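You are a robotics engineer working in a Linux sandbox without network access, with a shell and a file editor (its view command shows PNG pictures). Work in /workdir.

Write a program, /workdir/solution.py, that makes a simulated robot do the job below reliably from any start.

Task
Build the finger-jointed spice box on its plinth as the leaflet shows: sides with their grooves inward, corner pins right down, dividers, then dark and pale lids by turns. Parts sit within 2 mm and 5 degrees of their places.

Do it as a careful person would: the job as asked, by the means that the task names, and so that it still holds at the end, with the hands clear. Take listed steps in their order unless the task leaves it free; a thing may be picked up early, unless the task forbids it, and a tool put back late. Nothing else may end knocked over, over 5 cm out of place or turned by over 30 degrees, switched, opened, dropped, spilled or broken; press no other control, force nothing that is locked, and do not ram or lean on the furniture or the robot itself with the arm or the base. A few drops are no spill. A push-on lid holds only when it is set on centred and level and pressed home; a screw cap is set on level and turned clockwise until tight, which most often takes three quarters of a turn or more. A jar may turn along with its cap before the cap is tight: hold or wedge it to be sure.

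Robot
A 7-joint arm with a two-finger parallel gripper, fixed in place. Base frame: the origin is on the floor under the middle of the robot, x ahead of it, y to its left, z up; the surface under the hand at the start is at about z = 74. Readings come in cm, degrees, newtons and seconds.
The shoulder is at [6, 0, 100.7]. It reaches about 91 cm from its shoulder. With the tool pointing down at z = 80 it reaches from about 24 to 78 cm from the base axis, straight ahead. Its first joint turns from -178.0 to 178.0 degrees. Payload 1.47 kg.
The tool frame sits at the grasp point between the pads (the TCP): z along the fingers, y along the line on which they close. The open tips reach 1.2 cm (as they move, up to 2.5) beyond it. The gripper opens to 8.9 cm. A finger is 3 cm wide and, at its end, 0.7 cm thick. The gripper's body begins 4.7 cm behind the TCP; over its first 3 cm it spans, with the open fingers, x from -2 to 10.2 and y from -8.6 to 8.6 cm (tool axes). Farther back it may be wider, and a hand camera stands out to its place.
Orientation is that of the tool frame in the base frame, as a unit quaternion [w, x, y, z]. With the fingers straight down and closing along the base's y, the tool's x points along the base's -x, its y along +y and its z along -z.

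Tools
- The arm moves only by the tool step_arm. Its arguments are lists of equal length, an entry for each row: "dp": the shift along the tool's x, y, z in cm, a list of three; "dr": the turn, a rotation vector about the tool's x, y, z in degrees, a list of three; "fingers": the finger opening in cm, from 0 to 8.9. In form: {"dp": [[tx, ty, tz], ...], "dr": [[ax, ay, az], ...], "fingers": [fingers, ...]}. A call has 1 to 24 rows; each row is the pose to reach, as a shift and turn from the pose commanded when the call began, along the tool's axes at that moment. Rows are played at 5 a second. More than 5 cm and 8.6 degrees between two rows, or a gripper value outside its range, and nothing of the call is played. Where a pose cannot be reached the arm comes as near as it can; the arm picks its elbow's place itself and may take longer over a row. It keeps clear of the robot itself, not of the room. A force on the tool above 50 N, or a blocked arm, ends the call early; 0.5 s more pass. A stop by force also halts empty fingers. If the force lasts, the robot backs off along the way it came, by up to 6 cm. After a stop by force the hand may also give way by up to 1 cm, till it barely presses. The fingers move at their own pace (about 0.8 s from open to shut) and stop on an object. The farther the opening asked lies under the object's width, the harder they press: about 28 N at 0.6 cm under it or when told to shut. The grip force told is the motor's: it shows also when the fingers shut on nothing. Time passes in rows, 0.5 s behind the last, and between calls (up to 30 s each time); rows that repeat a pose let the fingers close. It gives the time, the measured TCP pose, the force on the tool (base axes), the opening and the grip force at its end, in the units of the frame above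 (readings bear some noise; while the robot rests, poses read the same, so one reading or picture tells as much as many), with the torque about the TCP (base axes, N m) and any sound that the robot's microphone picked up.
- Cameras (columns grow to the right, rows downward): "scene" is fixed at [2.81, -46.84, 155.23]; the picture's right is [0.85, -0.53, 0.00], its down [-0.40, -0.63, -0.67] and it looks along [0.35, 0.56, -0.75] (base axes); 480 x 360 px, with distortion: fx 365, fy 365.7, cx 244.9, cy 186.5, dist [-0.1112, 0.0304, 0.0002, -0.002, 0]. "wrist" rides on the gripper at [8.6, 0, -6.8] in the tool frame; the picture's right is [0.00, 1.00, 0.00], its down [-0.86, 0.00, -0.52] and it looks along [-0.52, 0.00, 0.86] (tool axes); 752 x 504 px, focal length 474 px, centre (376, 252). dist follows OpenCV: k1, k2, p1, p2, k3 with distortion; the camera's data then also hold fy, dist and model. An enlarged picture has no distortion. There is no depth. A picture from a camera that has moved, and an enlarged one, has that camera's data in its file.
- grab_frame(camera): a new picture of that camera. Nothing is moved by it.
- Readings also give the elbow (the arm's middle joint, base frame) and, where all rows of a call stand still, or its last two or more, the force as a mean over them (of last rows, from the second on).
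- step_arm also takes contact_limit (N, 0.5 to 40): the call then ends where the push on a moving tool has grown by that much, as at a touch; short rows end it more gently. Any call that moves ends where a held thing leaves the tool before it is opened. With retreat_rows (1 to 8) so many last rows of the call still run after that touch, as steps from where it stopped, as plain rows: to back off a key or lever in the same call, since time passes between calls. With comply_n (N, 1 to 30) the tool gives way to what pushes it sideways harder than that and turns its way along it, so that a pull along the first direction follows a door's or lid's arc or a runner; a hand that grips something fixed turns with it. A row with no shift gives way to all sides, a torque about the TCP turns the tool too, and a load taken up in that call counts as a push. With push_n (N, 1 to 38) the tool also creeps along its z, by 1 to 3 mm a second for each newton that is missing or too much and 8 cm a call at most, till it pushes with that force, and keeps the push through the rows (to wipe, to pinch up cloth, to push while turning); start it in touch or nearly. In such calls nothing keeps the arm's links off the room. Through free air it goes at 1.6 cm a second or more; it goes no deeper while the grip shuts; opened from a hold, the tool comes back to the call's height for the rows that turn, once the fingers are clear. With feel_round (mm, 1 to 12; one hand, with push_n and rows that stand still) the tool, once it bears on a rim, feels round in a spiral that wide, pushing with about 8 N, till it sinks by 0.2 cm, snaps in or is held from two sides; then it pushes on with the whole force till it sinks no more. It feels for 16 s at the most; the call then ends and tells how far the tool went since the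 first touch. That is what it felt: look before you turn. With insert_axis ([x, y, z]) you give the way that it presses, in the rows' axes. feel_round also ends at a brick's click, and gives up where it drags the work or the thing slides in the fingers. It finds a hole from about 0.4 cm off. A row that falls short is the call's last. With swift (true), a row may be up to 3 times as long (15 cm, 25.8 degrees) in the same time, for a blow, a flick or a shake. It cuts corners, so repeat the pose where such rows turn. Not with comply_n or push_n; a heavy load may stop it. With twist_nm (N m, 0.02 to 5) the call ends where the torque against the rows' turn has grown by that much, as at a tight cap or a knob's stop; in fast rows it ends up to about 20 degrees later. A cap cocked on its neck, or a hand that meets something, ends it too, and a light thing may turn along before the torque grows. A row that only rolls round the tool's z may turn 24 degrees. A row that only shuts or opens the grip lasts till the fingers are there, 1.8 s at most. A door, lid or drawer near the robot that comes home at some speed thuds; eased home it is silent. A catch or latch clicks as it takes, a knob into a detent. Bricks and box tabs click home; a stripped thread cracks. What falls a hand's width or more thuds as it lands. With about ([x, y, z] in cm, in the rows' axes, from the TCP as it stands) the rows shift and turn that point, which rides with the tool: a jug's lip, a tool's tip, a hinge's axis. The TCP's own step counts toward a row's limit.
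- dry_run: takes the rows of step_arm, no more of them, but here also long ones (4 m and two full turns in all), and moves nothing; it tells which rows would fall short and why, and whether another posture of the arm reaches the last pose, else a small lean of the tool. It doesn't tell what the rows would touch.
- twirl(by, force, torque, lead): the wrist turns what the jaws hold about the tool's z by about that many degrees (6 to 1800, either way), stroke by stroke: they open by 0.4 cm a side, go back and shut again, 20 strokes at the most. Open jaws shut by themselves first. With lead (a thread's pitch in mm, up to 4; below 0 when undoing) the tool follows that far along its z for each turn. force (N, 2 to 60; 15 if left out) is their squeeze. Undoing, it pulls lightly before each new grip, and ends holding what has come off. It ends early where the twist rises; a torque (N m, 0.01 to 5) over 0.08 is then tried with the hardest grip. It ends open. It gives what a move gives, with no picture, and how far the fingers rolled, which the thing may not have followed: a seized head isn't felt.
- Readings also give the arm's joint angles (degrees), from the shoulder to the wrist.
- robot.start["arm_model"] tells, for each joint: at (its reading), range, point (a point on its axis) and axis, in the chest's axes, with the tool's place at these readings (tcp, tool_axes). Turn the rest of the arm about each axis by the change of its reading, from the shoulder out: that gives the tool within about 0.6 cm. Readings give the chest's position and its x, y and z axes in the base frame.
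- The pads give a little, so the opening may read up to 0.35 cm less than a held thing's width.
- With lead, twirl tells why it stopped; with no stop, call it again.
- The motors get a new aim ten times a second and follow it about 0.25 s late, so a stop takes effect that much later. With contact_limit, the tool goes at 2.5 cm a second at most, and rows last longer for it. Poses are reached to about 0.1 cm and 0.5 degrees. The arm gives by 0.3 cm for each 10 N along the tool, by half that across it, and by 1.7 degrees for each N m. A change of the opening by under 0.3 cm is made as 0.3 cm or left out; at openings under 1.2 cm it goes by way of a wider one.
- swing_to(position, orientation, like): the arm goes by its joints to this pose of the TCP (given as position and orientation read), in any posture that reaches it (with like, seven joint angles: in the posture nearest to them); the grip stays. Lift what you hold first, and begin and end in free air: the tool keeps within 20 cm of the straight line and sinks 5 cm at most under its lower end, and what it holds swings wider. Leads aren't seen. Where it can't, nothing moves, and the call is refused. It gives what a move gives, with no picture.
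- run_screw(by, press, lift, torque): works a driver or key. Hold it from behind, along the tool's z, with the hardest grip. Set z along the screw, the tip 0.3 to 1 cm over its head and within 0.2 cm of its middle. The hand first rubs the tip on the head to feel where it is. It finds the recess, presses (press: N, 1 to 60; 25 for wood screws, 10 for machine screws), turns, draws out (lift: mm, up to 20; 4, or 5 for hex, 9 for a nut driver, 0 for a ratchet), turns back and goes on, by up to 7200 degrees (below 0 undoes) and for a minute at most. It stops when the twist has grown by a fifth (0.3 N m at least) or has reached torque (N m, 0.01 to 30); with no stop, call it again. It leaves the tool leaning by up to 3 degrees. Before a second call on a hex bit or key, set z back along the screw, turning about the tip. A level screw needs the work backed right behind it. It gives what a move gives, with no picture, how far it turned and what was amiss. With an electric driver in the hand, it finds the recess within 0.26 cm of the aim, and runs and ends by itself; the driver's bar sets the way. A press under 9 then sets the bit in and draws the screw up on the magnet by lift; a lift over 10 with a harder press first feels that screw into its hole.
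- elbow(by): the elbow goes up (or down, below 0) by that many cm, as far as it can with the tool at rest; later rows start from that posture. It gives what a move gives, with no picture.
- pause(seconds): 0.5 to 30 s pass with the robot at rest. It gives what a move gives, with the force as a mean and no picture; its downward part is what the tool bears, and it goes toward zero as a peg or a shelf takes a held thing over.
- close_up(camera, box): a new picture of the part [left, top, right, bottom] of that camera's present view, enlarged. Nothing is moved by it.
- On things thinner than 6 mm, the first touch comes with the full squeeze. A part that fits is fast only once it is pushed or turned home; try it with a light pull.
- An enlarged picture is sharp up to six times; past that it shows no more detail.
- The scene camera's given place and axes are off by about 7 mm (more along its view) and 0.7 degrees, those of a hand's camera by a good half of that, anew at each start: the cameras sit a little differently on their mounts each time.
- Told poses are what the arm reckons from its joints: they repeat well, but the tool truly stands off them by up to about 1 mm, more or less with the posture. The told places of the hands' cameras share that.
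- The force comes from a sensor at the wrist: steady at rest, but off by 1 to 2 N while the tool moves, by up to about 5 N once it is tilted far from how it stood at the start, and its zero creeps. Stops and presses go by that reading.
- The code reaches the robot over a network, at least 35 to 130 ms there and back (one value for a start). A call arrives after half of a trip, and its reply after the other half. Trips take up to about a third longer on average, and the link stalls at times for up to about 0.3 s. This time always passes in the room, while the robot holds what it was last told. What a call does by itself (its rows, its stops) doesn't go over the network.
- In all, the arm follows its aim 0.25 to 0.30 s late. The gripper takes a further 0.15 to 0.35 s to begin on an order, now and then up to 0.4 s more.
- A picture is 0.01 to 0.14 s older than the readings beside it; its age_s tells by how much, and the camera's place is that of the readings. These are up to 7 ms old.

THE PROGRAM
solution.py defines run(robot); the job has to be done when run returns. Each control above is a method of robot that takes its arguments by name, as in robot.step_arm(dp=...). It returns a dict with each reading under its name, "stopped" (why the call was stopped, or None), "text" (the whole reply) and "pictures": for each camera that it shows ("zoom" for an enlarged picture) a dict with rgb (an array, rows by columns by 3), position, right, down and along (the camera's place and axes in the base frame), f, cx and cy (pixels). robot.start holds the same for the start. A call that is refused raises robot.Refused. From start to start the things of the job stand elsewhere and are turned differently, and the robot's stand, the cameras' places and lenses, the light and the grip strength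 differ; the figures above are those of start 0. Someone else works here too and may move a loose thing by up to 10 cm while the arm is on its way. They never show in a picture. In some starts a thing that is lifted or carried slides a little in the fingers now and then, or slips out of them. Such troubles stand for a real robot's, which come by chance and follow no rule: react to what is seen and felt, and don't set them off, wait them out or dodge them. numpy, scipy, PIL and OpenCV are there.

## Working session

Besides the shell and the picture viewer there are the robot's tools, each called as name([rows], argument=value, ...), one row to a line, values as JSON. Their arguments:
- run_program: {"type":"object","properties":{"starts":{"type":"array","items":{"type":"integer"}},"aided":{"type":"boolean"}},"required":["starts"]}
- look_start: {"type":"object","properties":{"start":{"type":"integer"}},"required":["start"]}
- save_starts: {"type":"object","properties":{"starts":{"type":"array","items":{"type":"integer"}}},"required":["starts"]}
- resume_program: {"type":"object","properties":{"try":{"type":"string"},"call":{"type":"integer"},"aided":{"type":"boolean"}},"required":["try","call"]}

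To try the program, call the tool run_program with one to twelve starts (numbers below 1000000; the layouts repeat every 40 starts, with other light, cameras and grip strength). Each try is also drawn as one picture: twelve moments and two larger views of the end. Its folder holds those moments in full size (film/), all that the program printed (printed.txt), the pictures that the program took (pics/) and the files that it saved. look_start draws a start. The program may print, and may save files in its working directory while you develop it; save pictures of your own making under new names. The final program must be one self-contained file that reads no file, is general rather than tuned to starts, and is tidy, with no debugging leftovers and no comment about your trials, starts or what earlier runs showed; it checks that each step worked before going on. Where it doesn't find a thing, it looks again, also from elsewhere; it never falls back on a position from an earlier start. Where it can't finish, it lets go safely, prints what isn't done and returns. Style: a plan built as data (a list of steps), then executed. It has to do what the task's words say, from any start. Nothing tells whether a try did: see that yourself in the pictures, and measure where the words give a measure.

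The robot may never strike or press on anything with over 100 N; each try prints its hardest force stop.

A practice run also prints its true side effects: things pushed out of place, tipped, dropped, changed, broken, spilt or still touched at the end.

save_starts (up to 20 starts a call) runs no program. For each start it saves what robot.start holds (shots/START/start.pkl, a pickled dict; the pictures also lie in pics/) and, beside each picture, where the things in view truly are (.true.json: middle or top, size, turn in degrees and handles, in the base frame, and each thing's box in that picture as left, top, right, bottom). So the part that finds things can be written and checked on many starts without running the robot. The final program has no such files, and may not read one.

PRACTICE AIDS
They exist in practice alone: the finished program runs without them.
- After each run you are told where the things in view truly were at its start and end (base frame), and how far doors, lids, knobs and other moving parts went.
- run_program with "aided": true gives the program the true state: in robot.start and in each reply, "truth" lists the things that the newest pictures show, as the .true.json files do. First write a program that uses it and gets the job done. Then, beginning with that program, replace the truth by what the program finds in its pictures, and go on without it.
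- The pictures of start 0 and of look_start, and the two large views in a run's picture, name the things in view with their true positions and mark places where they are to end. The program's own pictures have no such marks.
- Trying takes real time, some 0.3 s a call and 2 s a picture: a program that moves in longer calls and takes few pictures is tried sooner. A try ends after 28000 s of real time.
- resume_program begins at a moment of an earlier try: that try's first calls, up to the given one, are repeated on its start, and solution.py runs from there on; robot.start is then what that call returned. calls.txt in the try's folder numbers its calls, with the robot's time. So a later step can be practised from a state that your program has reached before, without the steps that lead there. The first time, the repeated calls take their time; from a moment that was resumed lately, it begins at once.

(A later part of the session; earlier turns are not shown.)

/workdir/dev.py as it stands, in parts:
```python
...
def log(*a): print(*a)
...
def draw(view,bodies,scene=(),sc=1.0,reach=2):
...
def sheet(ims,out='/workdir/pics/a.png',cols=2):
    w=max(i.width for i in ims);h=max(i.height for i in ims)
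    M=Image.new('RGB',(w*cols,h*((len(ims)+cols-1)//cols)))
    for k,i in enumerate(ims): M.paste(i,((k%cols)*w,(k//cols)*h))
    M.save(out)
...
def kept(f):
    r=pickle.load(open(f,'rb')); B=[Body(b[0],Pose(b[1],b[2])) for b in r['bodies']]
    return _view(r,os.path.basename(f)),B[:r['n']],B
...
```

```bash
cd /workdir; cat lg.sh; grep -n "cross divider 1" runs/034_start64/log.txt | head -3; awk '/== cross divider 1/{f=1} f' runs/034_start64/log.txt | grep -v "^ *\[v\|swing\|(state" | cut -c1-210 | head -150
```

```text
#!/bin/bash
d=$(ls -d runs/$1* | tail -1); cut -c1-230 $d/log.txt | grep -v '^found\|^  swing\|STOP stopped in row [0-9]*: the force on' | sed ':a;N;$!ba;s/\n      \[v/ [v/g' | sed 's/  */ /g; s/\[ /[/g; s/ \]/]/g'
498:== cross divider 1 1518.9
511:== cross divider 1 1545.5
== cross divider 1 1518.9
choice 0.6 True [33.59 21.4  74.27] [  0.   -0.  130.4] grasp [0.   0.   5.68] [  0. 180.   0.] 0.5 goal [0.  0.  0.5] [-0.  0. 90.]
  sight 1.0 [-0.01 -0.04 -0.02] [-0.01  0.   -0.05]
  sight 0.97 [-0.02 -0.    0.03] [0.01 0.02 0.06]
  gripped 0.48 26.5 [-0.7  0.  -0.5]
INJECT cross divider lift 3
TROUBLE injected drop
DROPPED cross divider [33.65 21.38 91.39] in box frame [-23.98  12.89  15.23]
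== cross divider 1 1545.5
  examine cross divider [35.14 22.77 73.86]      [v113]
  identify [(1.0, 0.54), (1.0, 0.54), (1.0, 0.54), (1.0, 0.54), (0.23, -0.05)]
found again cross divider [33.4  21.24 75.7 ] [-60.8  28.2 -44. ]
  truth [([35.3, 22.8, 77.0], -50.0, 65), ([37.4, 24.6, 77.2], -50.0, 4), ([41.0, 27.6, 77.1], -50.0, 0)]
  inspect [ 0.   -0.09]0.9 [ 0.05 -0.01]1.0 [ 0.05 -0.03]0.9 [-0.06 -0.07]0.9
choice 0.6 True [40.96 27.63 74.27] [  0.    0.  130.4] grasp [0.   0.   5.68] [  0. 180.   0.] 0.5 goal [0.  0.  0.5] [-0.  0. 90.]
  sight 1.0 [-0.01  0.01  0.02] [-0.03  0.01  0.05]
  sight 0.99 [-0.02 -0.02  0.03] [-0.04  0.01  0.19]
  gripped 0.48 26.5 [-0.2 -0.2 -0.6]
  lined up [-0.01 -0.05  0.  ] [-0.09 -0.    0.  ]
  box [0.05 0.04] 0.014
  lowered (0, 0, 0) 1.883 [-0.5  0.3 -1. ] [-0.04, -0.08, 0.01] aim-tool [ 0.01 -0.02 -0.03]
  STOP stopped in row 10: the force on the tool [-0.6  0.1  0. ] 0.0
  pressed 2.5 True 0.009 0.033 [-0.6  0.1  0. ]
  inspect [ 0.03 -0.09]0.9 [0.07 0.01]0.9 [ 0.08 -0.03]0.9 [-0.04 -0.04]0.9
== cross divider 2 1674.0
  examine cross divider [35.15 22.64 73.86]      [v120]
  identify [(1.0, 0.62), (0.67, 0.55), (1.0, 0.62), (0.67, 0.54), (1.0, 0.61)]
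found again cross divider [33.41 21.22 75.72] [-60.8  28.1 -44. ]
  truth [([35.3, 22.8, 77.0], -50.0, 65), ([37.4, 24.6, 77.2], -50.0, 4), ([25.8, 47.5, 79.5], 45.0, 0)]
  inspect [ 0.05 -0.12]0.9 [ 0.09 -0.02]0.9 [ 0.1  -0.05]0.9 [-0.04 -0.07]0.9
choice 100.1 True [33.41 21.22 75.72] [-60.8  28.1 -44. ] grasp [0.   0.   5.68] [  0. 180.   0.] 0.5 goal [5.5 0.  0.5] [-0.  0. 90.]
  shove 5.765 [31.94 19.98 78.52] [-162.8  -60.   -21.4] [3.33 2.84 0.  ]
  behind [-0.01 -0.01  0.  ] [-0.3  0.2 -0.7]
  STOP stopped in row 9: the force on the tool  [-0.3 -0.1 -0.3] 0.0
  shoved [0.79 0.7  0.04] [-0.3 -0.1 -0.3]
== cross divider 2 1767.7
  examine cross divider [35.13 22.64 73.86]      [v122]
  identify [(0.58, 0.53), (1.0, 0.6), (0.58, 0.53), (1.0, 0.6), (0.59, 0.52)]
found again cross divider [33.5  21.29 75.74] [-61.4  28.4 -43.9]
  truth [([35.4, 22.8, 77.0], -50.0, 65), ([37.5, 24.6, 77.2], -50.0, 4), ([25.8, 47.5, 79.5], 45.0, 0)]
  inspect [ 0.02 -0.09]0.9 [0.06 0.01]0.9 [ 0.07 -0.02]0.9 [-0.06 -0.06]0.9
choice 100.1 True [33.5  21.29 75.74] [-61.4  28.4 -43.9] grasp [0.   0.   5.68] [  0. 180.   0.] 0.5 goal [5.5 0.  0.5] [-0.  0. 90.]
  shove 6.067 [31.9  19.93 78.23] [168.9  62.1   0. ] [3.42 2.91 0.  ]
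  STOP stopped in row 22: the force on the tool [-0.6 -0.1 -0.2] 0.0
  behind [ 0.02 -0.01  0.11] [-0.6  0.1 -0.4]
  shoved [3.4  2.84 0.14] [-0.8  0.  -0.6]
== cross divider 2 1864.2
  examine cross divider [38.23 25.29 73.86]      [v124]
  identify [(0.48, -2.03), (0.42, -0.05), (0.47, -2.03), (0.5, -2.03), (0.22, -0.24)]
  examine cross divider [38.81 25.76 74.87]      [v125]
  identify [(0.55, -0.04), (0.49, -2.03), (0.52, -2.04), (0.48, -2.03), (0.33, -0.29)]
  examine cross divider [25.5  42.48 73.86]      [v126]
  identify [(0.29, 0.16), (0.19, 0.11), (0.32, 0.09), (0.16, 0.05), (0.19, -0.16)]
  examine cross divider [39.67 25.34 73.86]      [v127]
  identify [(0.68, 0.07), (0.43, -0.03), (0.39, -0.01), (0.62, -0.03), (0.19, -0.16)]
  level 0.676 0.653 0.616
found again cross divider [38.39 25.44 75.21] [  0.    0.  130.3]
  truth [([37.6, 24.6, 78.3], -50.0, 27), ([38.4, 25.4, 77.2], -50.0, 4), ([25.8, 47.5, 79.5], 45.0, 0)]
  inspect [ 0.03 -0.09]0.9 [0.06 0.02]0.9 [ 0.1  -0.03]0.9 [-0.06 -0.03]0.9
choice 100.1 True [38.39 25.44 75.21] [  0.    0.  130.3] grasp [0.   0.   5.68] [  0. 180.   0.] 0.5 goal [5.5 0.  0.5] [-0.  0. 90.]
  shove 20.98 [36.68 23.98 80.45] [-169.   -62.1    0. ] [ 3.05  2.59 -0.  ]
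  STOP stopped in row 7: the force on the tool  [-1.3 -0.1 -0.9] 0.0
  behind [ 0.02 -0.    1.71] [-1.   0.3 -0.6]
  shoved [3.02 2.61 1.7 ] [-2.  -0.6 -0.3]
== cross divider 2 2048.3
  examine cross divider [41.07 27.75 73.86]      [v129]
  identify [(0.7, 0.36), (0.37, -1.88), (0.69, 0.36), (0.37, -1.88), (0.94, 0.09)]
  level 0.696 0.63 6.441
found again cross divider [41.26 27.88 75.72] [ -3.4  -7.3 130.4]
  truth [([40.9, 27.4, 78.5], -49.0, 0), ([41.3, 27.8, 77.2], -49.0, 4), ([25.8, 47.5, 79.5], 45.0, 0)]
  inspect [ 0.04 -0.09]0.9 [0.07 0.  ]0.9 [ 0.07 -0.03]0.9 [-0.05 -0.05]0.9
choice 0.8 True [41.26 27.88 75.72] [ -3.4  -7.3 130.4] grasp [0.   0.   5.68] [  0. 180.   0.] 0.5 goal [5.5 0.  0.5] [-0.  0. 90.]
  sight 0.74 [-0.05  0.14  0.03] [-0.29  0.16 -1.45]
  sight 0.52 [-0.02  0.01  0.02] [-0.1   0.05 -0.22]
  STOP stopped in row 8: the force on the tool  [-0.6  0.2 -1. ] 1.73
TROUBLE the fingers met something at the cross divider
== cross divider 2 2110.0
  examine cross divider [41.21 27.87 73.86]      [v133]
  identify [(0.24, 0.51), (0.71, 0.61), (0.72, 0.6), (0.74, 0.61), (0.87, 0.11)]
  level 0.739 0.734 1.156
found again cross divider [41.4  28.03 75.96] [-45.1 -97.9  97.9]
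  truth [([38.3, 25.3, 76.0], -50.0, 90), ([41.2, 27.7, 77.1], -49.0, 0), ([25.8, 47.5, 79.5], 45.0, 0)]
  inspect [-0.  -0.1]0.9 [ 0.03 -0.  ]0.9 [ 0.04 -0.04]0.9 [-0.09 -0.07]0.8
choice 45.0 False [41.4  28.03 75.96] [ 83.8 -38.7 -38.7] grasp [3.56 2.47 2.75] [ -41.8 -100.8  100.8] 5.5 goal [36.72 17.79 79.79] [-38.8 -83.8 -38.7]
  sight 0.74 [ 0.02 -0.07 -0.43] [ 0.01 -0.05  0.06]
  sight 0.46 [0.   0.02 0.  ] [-0.03 -0.08 -0.06]
  STOP stopped in row 8: the force on the tool  [-1.2 -0.1  0. ] 6.69
TROUBLE the fingers met something at the cross divider
== cross divider 2 2205.3
  examine cross divider [39.03 26.05 73.86]      [v137]
  identify [(0.71, 0.62), (0.71, 0.62), (0.34, 0.6), (0.73, 0.62), (0.72, 0.62)]
  level 0.727 0.668 1.541
found again cross divider [41.37 27.97 75.97] [ 83.8 -38.9 -38.9]
  truth [([38.3, 25.3, 76.0], -50.0, 90), ([41.2, 27.7, 77.1], -49.0, 0), ([25.8, 47.5, 79.5], 45.0, 0)]
  inspect [ 0.01 -0.11]0.9 [ 0.06 -0.  ]0.9 [ 0.09 -0.05]0.9 [-0.06 -0.05]0.9
choice 52.2 False [41.37 27.97 75.97] [ 83.8 -38.9 -38.9] grasp [3.56 2.47 2.75] [ -41.8 -100.8  100.8] 5.5 goal [36.72 17.79 79.79] [-38.8 -83.8 -38.7]
  sight 0.62 [-0.02 -0.07 -0.5 ] [-0.01  0.18  0.08]
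  sight 0.54 [ 0.03 -0.03 -0.07] [-0.05  0.15 -0.07]
  STOP stopped in row 9: the force on the tool  [-0.8  0.1 -0.5] 6.66
TROUBLE the fingers met something at the cross divider
== cross divider 2 2298.3
  examine cross divider [39.03 26.06 73.86]      [v141]
  identify [(0.41, 0.59), (0.65, 0.63), (0.63, 0.63), (0.65, 0.63), (0.64, 0.63)]
  level 0.648 0.614 0.824
found again cross divider [41.38 27.96 75.96] [ 83.8 -38.7 -38.7]
  truth [([38.3, 25.2, 76.0], -50.0, 90), ([41.2, 27.7, 77.1], -49.0, 0), ([25.8, 47.5, 79.5], 45.0, 0)]
  inspect [ 0.01 -0.09]0.9 [0.05 0.01]0.9 [ 0.06 -0.03]0.9 [-0.07 -0.06]0.9
choice 52.5 False [41.38 27.96 75.96] [-45.2 -97.8  97.8] grasp [-0.05 -2.23  2.75] [-80.9  46.7 -46.7] 5.5 goal [36.72 17.79 79.79] [-97.8  45.2  97.8]
  sight 0.61 [-0.02  0.03 -0.51] [ 0.01 -0.03  0.03]
  sight 0.55 [-0.02  0.06 -0.08] [ 0.04  0.06 -0.04]
  STOP stopped in row 8: the force on the tool  [-0.2  0.  -1.1] 6.66
TROUBLE the fingers met something at the cross divider
== cross divider 2 2394.1
  examine cross divider [38.97 26.18 73.86]      [v145]
  identify [(0.33, 0.52), (0.6, 0.61), (0.6, 0.61), (0.4, 0.58), (0.6, 0.61)]
  level 0.603 0.636 1.621
found again cross divider [41.33 28.08 75.96] [-45.2 -97.8  97.8]
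  truth [([38.2, 25.4, 76.0], -50.0, 90), ([40.9, 28.1, 77.1], -49.0, 0), ([25.8, 47.5, 79.5], 45.0, 0)]
  inspect [ 0.03 -0.09]0.9 [ 0.07 -0.  ]0.9 [ 0.07 -0.03]0.9 [-0.04 -0.07]0.8
choice 55.9 False [41.33 28.08 75.96] [-45.2 -97.8  97.8] grasp [ 0.44 -2.47  2.75] [-84.9  35.2 -35.2] 5.5 goal [36.72 17.79 79.79] [-97.8  45.2  97.8]
  sight 0.6 [-0.01 -0.   -0.46] [ 0.02 -0.1   0.01]
  sight 0.52 [-0.02  0.02 -0.03] [ 0.02 -0.11  0.01]
  STOP stopped in row 9: the force on the tool  [-0.9  0.6  0. ] 6.69
TROUBLE the fingers met something at the cross divider
== cross divider 2 2489.7
  examine cross divider [38.98 26.15 73.86]      [v149]
  identify [(0.66, 0.62), (0.65, 0.62), (0.65, 0.62), (0.65, 0.62), (0.66, 0.62)]
  level 0.66 0.655 0.768
found again cross divider [41.36 28.12 75.98] [-45.2 -97.8  97.8]
  truth [([38.2, 25.4, 76.0], -50.0, 90), ([40.9, 28.1, 77.1], -49.0, 0), ([25.8, 47.5, 79.5], 45.0, 0)]
  inspect [ 0.01 -0.08]0.9 [0.03 0.01]0.9 [ 0.05 -0.02]0.9 [-0.08 -0.05]0.9
choice 56.3 False [41.36 28.12 75.98] [-45.2 -97.8  97.8] grasp [-1.   -2.08  2.75] [-90.   0.   0.] 5.5 goal [ 1.42 65.21 76.  ] [-85.4 -33.3  33.5]
  sight 0.29 [-0.04  0.02 -0.06] [ 0.   -0.03 -0.02]
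  sight 0.49 [-0.03  0.01 -0.06] [-0.09 -0.24 -0.21]
  STOP stopped in row 1: the force on the tool  [-0.4  0.1  1.5] 0.51
TROUBLE stopped in row 1: the force on the tool passed its limit at 50 N (the readings are from after the stop); the commanded pose is now the measured one
== cross divider 2 2585.1
  examine cross divider [39.54 26.89 73.86]      [v153]
  identify [(0.74, 0.32), (0.74, 0.32), (0.75, 0.32), (0.75, 0.32), (0.18, -0.1)]
  level 0.748 0.809 5.347
found again cross divider [38.13 25.38 75.97] [ 83.8 -38.8 -38.8]
  truth [([36.1, 23.5, 76.0], -50.0, 90), ([39.4, 26.8, 77.1], -50.0, 0), ([25.8, 47.5, 79.5], 45.0, 0)]
  inspect [ 0.03 -0.08]0.9 [0.06 0.02]0.9 [ 0.06 -0.01]0.9 [-0.07 -0.05]0.8
choice 55.9 False [38.13 25.38 75.97] [-45.2 -97.8  97.8] grasp [-3.56 -2.47  2.75] [-84.9  35.2 -35.2] 5.5 goal [36.72 17.79 79.79] [-97.8  45.2  97.8]
  sight 0.95 [ 0.03  0.09 -0.  ] [-0.03 -0.   -0.02]
  sight 0.97 [-0.03  0.03 -0.01] [-0.01  0.01 -0.09]
  STOP stopped in row 4: the force on the tool  [ 0.   0.1 -1.1] 6.66
TROUBLE the fingers met something at the cross divider
== cross divider 2 2677.1
  examine cross divider [35.21 23.12 73.86]      [v157]
```

View /workdir/runs/034_start64/film.png

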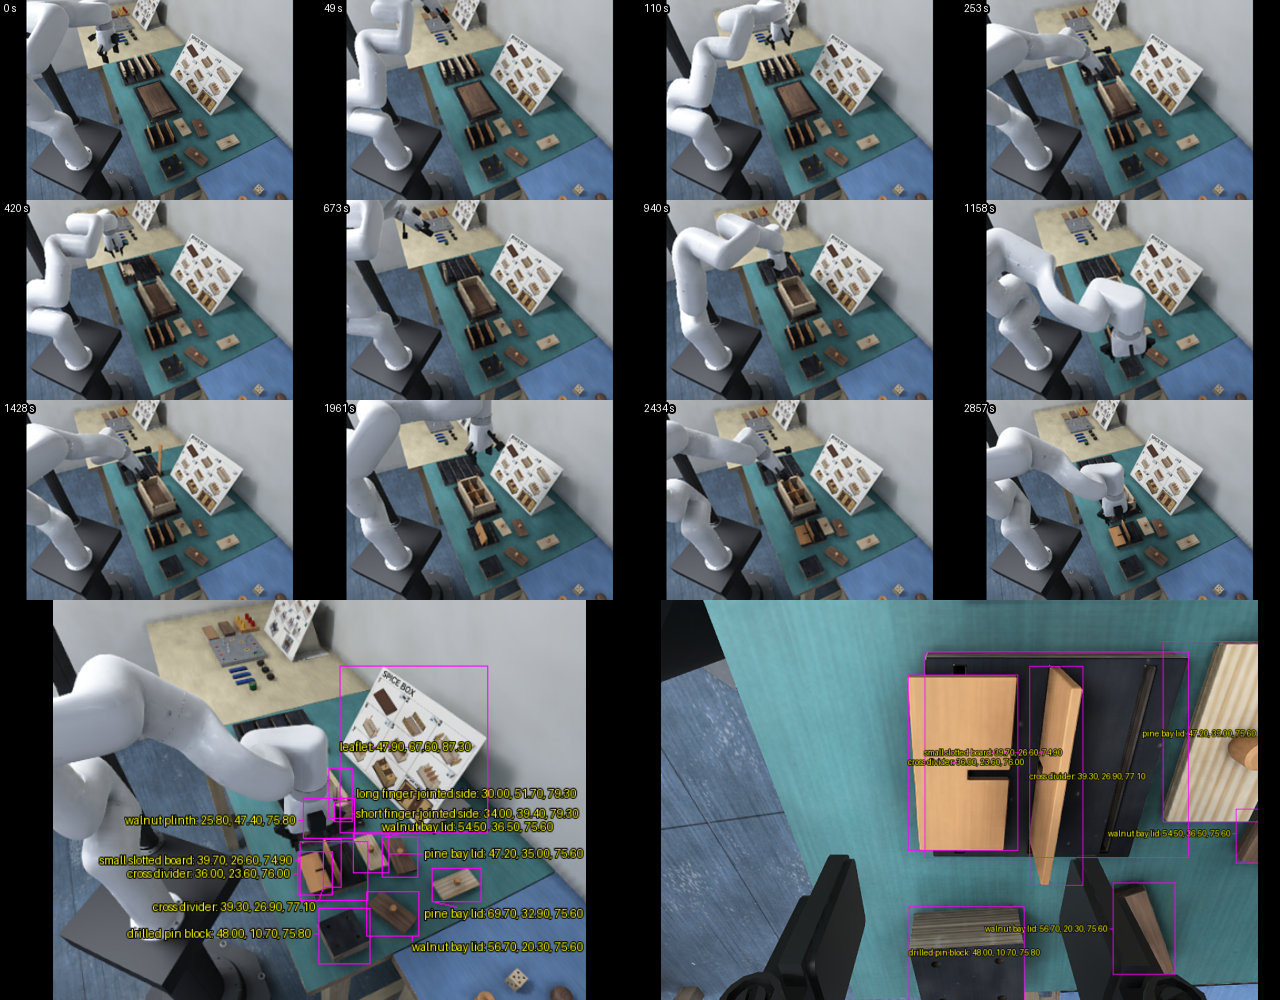

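```bash
cd /workdir && ./lg.sh 034_start104 | awk '/== long divider/{f=1} f' | grep -v "(state" | cut -c1-200; grep -l "has been moved\|not where it was" runs/*/printed.txt | head -20
```

```text
== long divider 1676.5
choice 15.6 True [11.8 78.55 74.36] [-0. 0. -47.4] grasp [6.06 0. 5.29] [-0. -150. -0.] 0.5 goal [0. 0. 0.5] [0. -0. 180.]
 sight 1.0 [0.01 0.08 0.04] [-0.05 -0.01 -0.13] [v097]
 sight 1.0 [0.01 0. -0.01] [-0.14 0.01 0.11] [v098]
 gripped 0.51 26.5 [0.7 -0.2 1.] [v099]
INJECT long divider lift 2
TROUBLE injected drop
DROPPED long divider [15.98 74.11 91.22] in box frame [25.68 -12. 14.91]
== long divider 1701.0
 examine long divider [9.92 76.88 74.01] [v100]
 identify [(0.72, 0.77), (0.7, 0.76), (0.73, 0.77), (0.71, 0.76), (0.14, -0.16)]
 level 0.732 0.681 3.284
 truth [([10.2, 76.8, 76.0], -45.0, 90)]
 inspect [0.06 -0.05]0.9 [0.07 0.05]0.9 [0.11 -0.01]1.0 [-0. -0.01]1.0 [v101]
choice 38.3 False [11.79 78.38 75.96] [-41.8 -100.8 100.8] grasp [-2.95 -2.64 2.35] [29.6 110.4 110.4] 4.7 goal [16.34 73.79 85.45] [36.9 84.4 -37.2]
 sight 1.0 [0.18 -0.09 -0.01] [0.09 -0.27 -0.09] [v102]
 sight 0.93 [-0.02 -0.03 -0.05] [-0.01 -0.16 0.1] [v103]
 gripped 4.67 27.5 [-0.1 -0.6 0.9] [v104]
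 put down 0 0.001 [-0.2 -0.6 1.6] 4.67
== long divider 1803.4
 examine long divider [18.67 73.27 74.01] [v105]
 identify [(0.48, -1.87), (0.52, 0.17), (0.45, 0.21), (0.73, 0.17), (0.36, 0.09)]
 level 0.727 0.266 3.707
 truth [([18.3, 72.6, 85.4], 42.0, 90)]
 inspect [0.05 -0.04]1.0 [0.07 0.04]1.0 [0.08 0.]1.0 [0.01 -0.02]1.0 [v106]
choice 15.7 True [16.67 74.29 85.28] [99. -40.5 96.3] grasp [0.59 0. 5.29] [-0. -150. -0.] 0.5 goal [0. 0. 0.5] [0. -0. 180.]
 sight 0.81 [0.16 -0.03 -0.32] [0.79 0.07 -0.12] [v107]
 sight 0.89 [-0.09 -0.01 -0.33] [0.46 0.07 -0.03] [v108]
 gripped 0.51 26.6 [-0.1 -0.4 1.1] [v109]
 lined up [-0.01 0.02 0.] [-0.08 -0. -0.]
 box [-0.01 -0.05] 0.007 [v110]
 lowered (0, 0, 0) 4.583 [-0.4 0. 2.5] [-0.1, -0.18, -0.05] aim-tool [0.02 0.01 -0.08]
 box [-0.06 -0.05] 0.012 [v111]
 lowered (0, 0.09, 0) -0.577 [-0.3 -0.7 2.] [0.08, -0.03, -0.05] aim-tool [-0.05 0.03 -0.03]
 pressed 2.5 True -0.122 -0.098 [-0.5 -0.8 1.8]
 inspect [0.08 -0.03]0.9 [0.08 0.08]0.9 [0.1 0.05]0.9 [-0.03 0.05]0.9 [v112]
== cross divider 1 1955.4
choice 0.6 True [33.46 21.43 74.41] [0. -0. 130.3] grasp [0. 0. 5.68] [0. 180. 0.] 0.5 goal [0. 0. 0.5] [-0. -0. 90.]
 sight 1.0 [-0.05 -0.09 -0.] [0. 0.01 0.03] [v113]
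 sight 0.77 [0. -0.01 -0.01] [-0.01 -0.02 0.27] [v114]
 gripped 0.47 26.4 [-0.5 -0.8 1.2] [v115]
INJECT cross divider lift 3
 SOUND : thud
TROUBLE injected drop
DROPPED cross divider [33.57 21.47 91.52] in box frame [-24. 12.73 15.21]
== cross divider 1 1981.4
 examine cross divider [31.78 19.34 74.01] [v116]
 identify [(0.93, 0.63), (0.83, 0.62), (0.94, 0.63), (0.93, 0.63), (0.37, -0.23)]
 truth [([31.9, 19.2, 75.5], -49.0, 119), ([37.3, 24.5, 77.1], -49.0, 0), ([41.0, 27.6, 77.1], -49.0, 0)]
 inspect [0.04 -0.04]0.9 [0.05 0.06]1.0 [0.06 0.04]0.9 [-0.07 0.03]0.9 [v117]
choice 0.6 True [37.13 24.52 74.4] [-0. -0. 130.4] grasp [0. 0. 5.68] [0. 180. 0.] 0.5 goal [0. 0. 0.5] [-0. -0. 90.]
 sight 1.0 [-0.04 -0.09 0.02] [0. 0. 0.18] [v118]
 sight 1.0 [-0. -0.01 -0.01] [-0. 0.03 0.06] [v119]
 gripped 0.47 26.2 [-0.3 -0.5 1.] [v120]
 lined up [0.06 -0.05 0.] [-0.04 -0.04 0.]
 box [-0. -0.02] -0.016 [v121]
 lowered (0, 0, 0) 5.497 [-0.1 -0.7 1.2] [0.1, -0.03, -0.02] aim-tool [-0.01 -0.05 -0.01]
 box [0.01 0.01] -0.024 [v122]
 lowered (0, 0.09, 0) 1.837 [-0.3 -0.7 0.7] [0.12, -0.04, -0.01] aim-tool [0.01 0.02 0.01]
 pressed 2.5 True -0.146 -0.128 [-0.2 -0.8 1.5]
 inspect [0.04 -0.06]0.9 [0.08 0.04]1.0 [0.07 0.01]0.9 [-0.04 0.01]0.9 [v123]
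== cross divider 2 2117.9
 examine cross divider [31.74 19.32 74.01] [v124]
 identify [(0.8, 0.7), (0.8, 0.7), (0.8, 0.7), (0.8, 0.7), (0.9, 0.71)]
 truth [([31.8, 19.2, 75.5], -49.0, 119), ([25.8, 47.4, 79.5], 45.0, 0), ([40.9, 27.5, 77.1], -49.0, 0)]
 inspect [0.05 -0.03]0.9 [0.07 0.06]0.9 [0.08 0.04]0.9 [-0.04 0.03]0.9 [v125]
choice 0.6 True [40.81 27.65 74.41] [0. 0. 130.3] grasp [0. 0. 5.68] [0. 180. 0.] 0.5 goal [5.5 0. 0.5] [-0. -0. 90.]
 sight 1.0 [-0.04 0.05 0.02] [-0. 0.01 0.28] [v126]
 sight 0.96 [0.01 -0.03 -0.02] [0. 0.06 0.27] [v127]
 gripped 0.47 26.9 [-0.3 -0.5 0.8] [v128]
 lined up [0.06 -0.07 0.] [-0.03 -0.05 0.]
 box [-0.02 -0.02] -0.004 [v129]
 lowered (0, 0, 0) 5.355 [-0.6 -0.5 0.4] [0.06, -0.11, -0.01] aim-tool [-0.06 -0.02 0.02]
 box [-0.03 -0.02] 0.011 [v130]
 lowered (0, 0.09, 0) 1.895 [-0.4 -0.3 0.5] [0.07, -0.05, -0.01] aim-tool [0. 0.02 -0.04]
 pressed 2.5 True -0.129 -0.108 [-0.5 -0.6 1.3]
 inspect [0.01 -0.03]1.0 [0.07 0.07]1.0 [0.08 0.04]0.9 [-0.04 0.04]0.9 [v131]
== cross divider 3 2256.6
 examine cross divider [31.76 19.32 74.01] [v132]
 identify [(0.91, 0.71), (0.92, 0.71), (0.92, 0.71), (0.91, 0.71), (0.9, 0.71)]
 truth [([31.7, 19.1, 75.5], -49.0, 119), ([25.8, 47.4, 79.5], 45.0, 0), ([21.9, 51.3, 79.5], 45.0, 0)]
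 inspect [0.03 -0.04]1.0 [0.08 0.05]1.0 [0.09 0.03]0.9 [-0.03 0.01]0.9 [v133]
choice 100.1 True [33.4 20.78 76.82] [-57.2 -124.3 73.6] grasp [0. 0. 5.68] [0. 180. 0.] 0.5 goal [-5.5 0. 0.5] [-0. -0. 90.]
 shove 4.022 [28.12 16.27 76.67] [-168.9 -62.4 0.] [2.88 2.46 0.]
 behind [-0.01 0.04 -0.13] [-0.6 -0.5 0.8]
 shoved [2.86 2.44 -0.09] [-1.4 -1.3 0.9]
== cross divider 3 2353.4
 examine cross divider [30.09 21.97 74.01] [v134]
 identify [(0.82, 0.09), (0.5, -2.04), (0.79, 0.1), (0.78, 0.1), (0.17, -2.47)]
 level 0.823 0.857 0.343
 truth [([32.4, 19.7, 76.7], -49.0, 180), ([25.8, 47.4, 79.5], 45.0, 0), ([21.9, 51.3, 79.5], 45.0, 0)]
 inspect [0.02 -0.06]0.9 [0.07 0.05]1.0 [0.08 0.02]0.9 [-0.04 0.02]0.9 [v135]
choice 28.4 False [32.23 19.77 79.51] [163.7 -74.8 0.] grasp [-1.59 -0. -0.59] [46.6 0. 173.9] 0.5 goal [36.67 17.86 79.9] [-97.9 45. 98.]
 sight 1.0 [0.07 0. 0.01] [-0.06 -0.07 0.42] [v136]
 sight 0.84 [-0.08 -0. -0.05] [-0.02 -0.01 -0.06] [v137]
 gripped 0.47 26.6 [-0.4 -0.7 0.8] [v138]
 put down 0 0.112 [-0.6 -0.3 1.9] 0.47
== cross divider 3 2459.9
 examine cross divider [34.6 20.06 74.01] [v139]
 identify [(0.92, 0.12), (0.92, 0.12), (0.92, 0.12), (0.92, 0.12), (0.92, 0.12)]
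 level 0.923 0.926 0.265
 truth [([34.8, 19.9, 79.9], -46.0, 90), ([25.8, 47.4, 79.5], 45.0, 0), ([21.9, 51.3, 79.5], 45.0, 0)]
 inspect [0.02 -0.02]1.0 [0.08 0.08]1.0 [0.08 0.05]0.9 [-0.04 0.04]0.9 [v140]
choice 13.4 True [36.42 17.94 79.92] [-38.4 -83.9 -38.4] grasp [2.64 0. 6.04] [-0. -140. -0.] 0.5 goal [-5.5 0. 0.5] [-0. -0. 90.]
 sight 0.74 [0.01 -0.07 0.02] [-0.52 0.01 0.06] [v141]
 sight 0.71 [-0.07 0. -0.16] [-0.29 0. -0.15] [v142]
 gripped 0.47 26.7 [-0.4 -0.5 0.8] [v143]
 lined up [0.08 -0.08 0.] [-0.02 -0.02 0.]
 box [-0.02 -0.01] -0.126 [v144]
 lowered (0, 0, 0) 1.829 [-0.7 -0.9 0.8] [0.01, 0.02, 0.01] aim-tool [0.01 0.01 0.02]
 pressed 2.5 True -0.09 -0.078 [-0.8 -1. 1.1]
 inspect [0.04 -0.05]1.0 [0.08 0.08]1.0 [0.07 0.04]0.9 [-0.03 0.04]0.9 [v145]
== dark lid on bay 1 2595.2
choice 0.1 True [56.59 20.31 73.91] [0. 0. -22.3] grasp [0. -0. 4.23] [173.9 46.6 0.] 1.58 goal [8.25 0. 5.4] [0. 0. -90.]
 sight 0.95 [-0.1 0.04 -0.] [0.06 0.15 0.01] [v146]
 sight 0.89 [0.02 0.01 0.06] [0.14 0.02 -0.1] [v147]
 gripped 1.6 27.2 [-0.9 -1. 0.9] [v148]
 lined up [0.05 0.04 0.] [-0.06 0.08 0.]
 hold 0.3 0.47 [0.03 0.03 -1.6] [0.03 -0.05 0.27]
 box [-0.05 0.03] 0.0 [v149]
 lowered (0, 0, 0) 0.133 [-0.8 -1.1 0.4] [0.17, -0.12, -0.01] aim-tool [0.02 -0.02 -0.03]
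 pressed 2.5 False 0.1 0.082 [-0.8 -1.3 0.9]
 inspect [0.05 -0.06]0.9 [0.1 0.08]1.0 [0.14 0.02]1.0 [-0.02 0.04]0.9 [v150]
== pale lid on bay 2 2647.2
choice 0.3 True [45.66 34.03 74.] [-0. 0. -43.3] grasp [0. -0. 4.23] [173.9 46.6 0.] 1.58 goal [2.75 0. 5.4] [0. 0. -90.]
 sight 0.94 [-0.03 0.01 -0.06] [-0.02 0.11 0.06] [v151]
 sight 0.93 [0.04 -0.01 0.07] [-0.12 0.13 -0.17] [v152]
 gripped 1.6 27.8 [-1. -1.2 0.9] [v153]
 lined up [0.06 0.05 0.] [-0.07 0.1 0.]
 hold 0.54 0.36 [-0.01 0.07 0.01] [0.05 -0.1 -0.12]
 box [0.01 0.] 0.058 [v154]
 lowered (0, 0, 0) 0.145 [-0.7 -1.3 0.5] [0.17, -0.16, -0.02] aim-tool [0.01 -0.01 -0.04]
 pressed 2.5 False 0.1 0.022 [-1. -0.9 0.6]
 inspect [0.04 -0.06]1.0 [0.1 0.09]1.0 [0.14 0.03]1.0 [-0.03 0.04]0.9 [v155]
== dark lid on bay 3 2701.1
choice 0.4 True [54.31 36.62 73.99] [0. 0. -53.7] grasp [0. -0. 4.23] [173.9 46.6 0.] 1.58 goal [-2.75 0. 5.4] [0. 0. -90.]
 sight 0.95 [-0.05 -0.02 -0.1] [0.03 0.04 0.06] [v156]
 sight 0.89 [0.04 0.03 0.08] [0.14 -0.05 -0.11] [v157]
 gripped 1.6 28.3 [-0.8 -0.8 0.6] [v158]
 lined up [0.06 0.04 0.] [-0.09 0.09 0.]
 hold 0.24 0.45 [0.04 0.06 -1.52] [0.02 -0.03 0.14]
 box [0.06 0.01] 0.004 [v159]
 lowered (0, 0, 0) 0.118 [-0.9 -0.9 0.5] [0.13, -0.13, 0.0] aim-tool [-0.03 -0.03 -0.02]
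 pressed 2.5 True 0.253 0.262 [-0.9 -1.4 1.2]
 pressed 6.0 False 0.1 0.262 [-0.9 -1. 3.1]
 inspect [0.03 -0.08]1.0 [0.08 0.07]1.0 [0.14 0.01]1.0 [-0.04 0.02]0.9 [v160]
== pale lid on bay 4 2755.8
choice 1.4 True [69.46 33.01 73.99] [-0. 0. -136.7] grasp [0.24 0. 4.45] [-0. -170. -0.] 1.58 goal [-8.25 0. 5.4] [-0. -0. 90.]
 sight 0.92 [0.03 0.06 -0.12] [-0.03 -0.03 0.09] [v161]
 sight 0.95 [-0.04 0.02 0.14] [-0.07 -0.25 -0.07] [v162]
 gripped 1.6 27.2 [-0.9 -1.1 2.] [v163]
 lined up [0.1 -0.08 0.] [-0.09 -0.03 0.]
 hold 0.8 0.4 [-0. -0.05 -0.02] [-0. 0.03 0.42]
 box [-0.04 0.] -0.032 [v164]
 lowered (0, 0, 0) 0.145 [-0.8 -1.1 0.5] [0.14, -0.11, 0.01] aim-tool [0.06 -0.02 -0.04]
 pressed 2.5 False 0.1 0.122 [-0.8 -1.2 1.1]
 inspect [0.02 -0.07]1.0 [0.1 0.08]1.0 [0.15 0.02]1.0 [-0.03 0.03]1.0 [v165]
 pushed left short side [-0.06 0.05 0.] [-0.8 -1.2 1.1]
 inspect [0.07 -0.06]1.0 [0.11 0.1]1.0 [0.18 0.04]1.0 [-0.02 0.06]1.0 [v166]
 pushed left short side [-0.01 0.01 -0.02] [-0.7 -0.9 1.1]
 inspect [0.02 -0.09]1.0 [0.07 0.07]1.0 [0.07 0.]1.0 [-0.06 0.01]1.0 [v167]
runs/015_start0/printed.txt
runs/022_start47/printed.txt
runs/024_start57/printed.txt
runs/025_start60/printed.txt
runs/031_start63/printed.txt
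runs/034_start64/printed.txt
```

View /workdir/runs/034_start104/film.png

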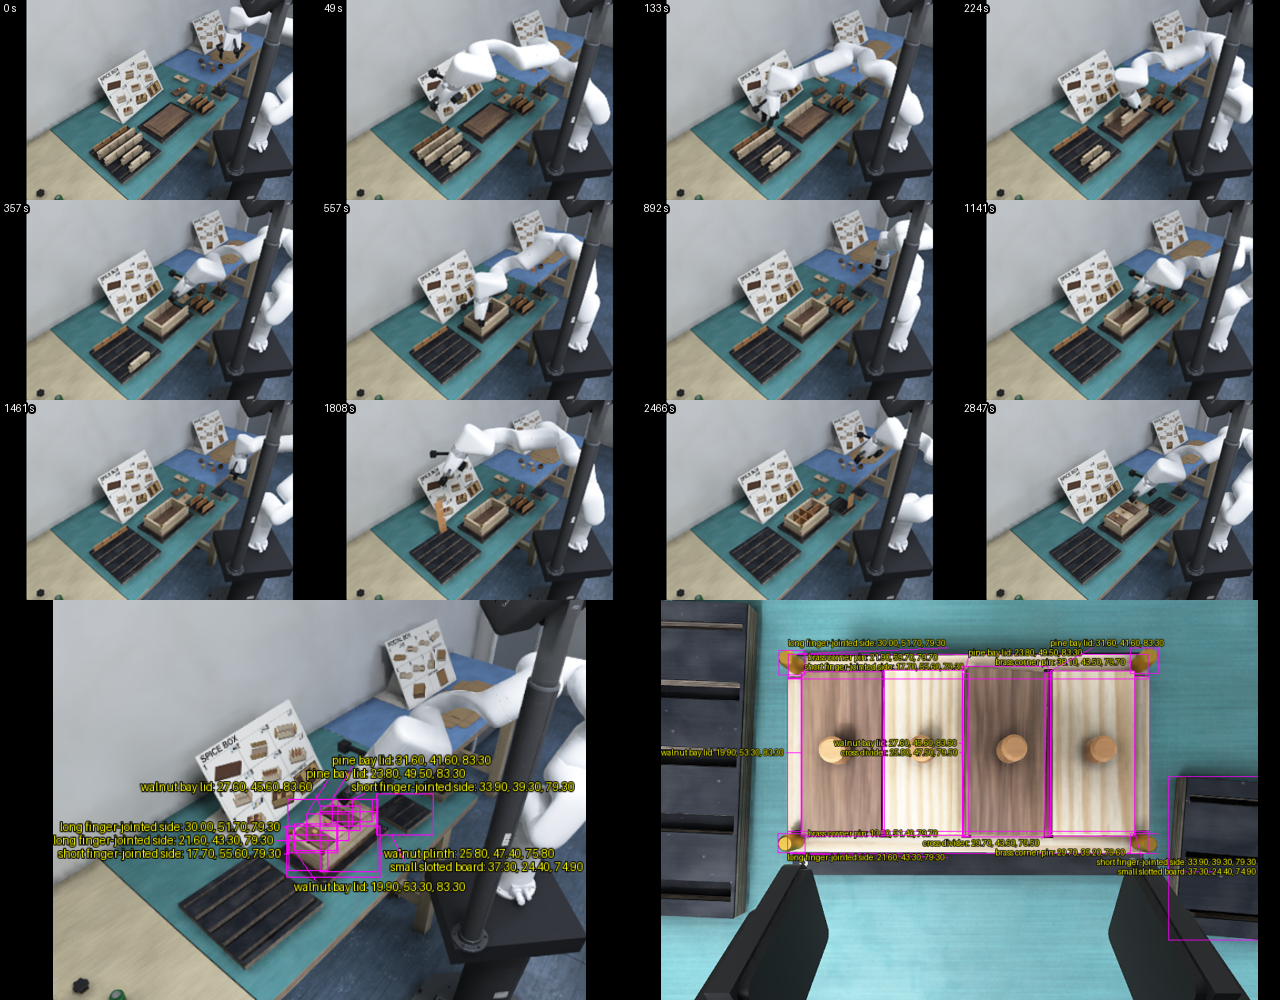

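```bash
cd /workdir && export OMP_NUM_THREADS=1 && python3 - <<'EOF'
import glob,re
rows=[]
for f in sorted(glob.glob('runs/0[23]*/log.txt')):
    step=None; out={}
    for l in open(f):
        if l.startswith('=='): step=l[3:].rsplit(' ',1)[0]
        m=re.match(r'  hold (\S+) (\S+) \[(.*?)\]',l)
        if m and step:
            z=float(m[3].split()[2]); k=' '.join(step.split()[:2]) if 'lid' in step else 'pin' if 'pin' in step else 'side'
            rows.append((f[5:-8],k,float(m[1]),float(m[2]),z))
import numpy as np
for k in ('dark lid','pale lid','side','pin'):
    R=[r for r in rows if r[1]==k]; a=np.array([r[2:] for r in R])
    print(k,len(R),'firm pct',np.percentile(a[:,0],[0,5,25,50,75]).round(2),'slid pct',np.percentile(a[:,1],[5,25,50,75,100]).round(2))
    for r in R:
        if abs(r[4])>.15: print('   ',r)
EOF
cat > t48.py <<'EOF'
from dev import *
ims=[]
for f in ['runs/034_start104/v149_hold.pk','runs/034_start104/v159_hold.pk']:
    v,bs,B=kept(f); ims.append(draw(v,bs[:1],B,sc=1.0))
    ims.append(Image.fromarray(v.rgb))
sheet(ims)
EOF
python3 t48.py
```

```text
dark lid 18 firm pct [0.24 0.29 0.36 0.4  0.52] slid pct [0.31 0.39 0.44 0.46 0.52]
    ('034_start104', 'dark lid', 0.3, 0.47, -1.6)
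    ('034_start104', 'dark lid', 0.24, 0.45, -1.52)
pale lid 18 firm pct [0.54 0.54 0.66 0.7  0.8 ] slid pct [0.38 0.43 0.46 0.47 0.62]
side 300 firm pct [0.32 0.66 0.84 0.91 0.95] slid pct [0.53 0.67 0.76 0.84 0.98]
    ('023_start48', 'side', 0.32, 0.96, -0.59)
    ('023_start55', 'side', 0.64, 0.98, -0.41)
    ('024_start56', 'side', 0.7, 0.95, -0.17)
    ('030_start136', 'side', 0.76, 0.98, -0.18)
pin 24 firm pct [0.39 0.41 0.51 0.62 0.7 ] slid pct [0.43 0.56 0.62 0.7  0.9 ]
```

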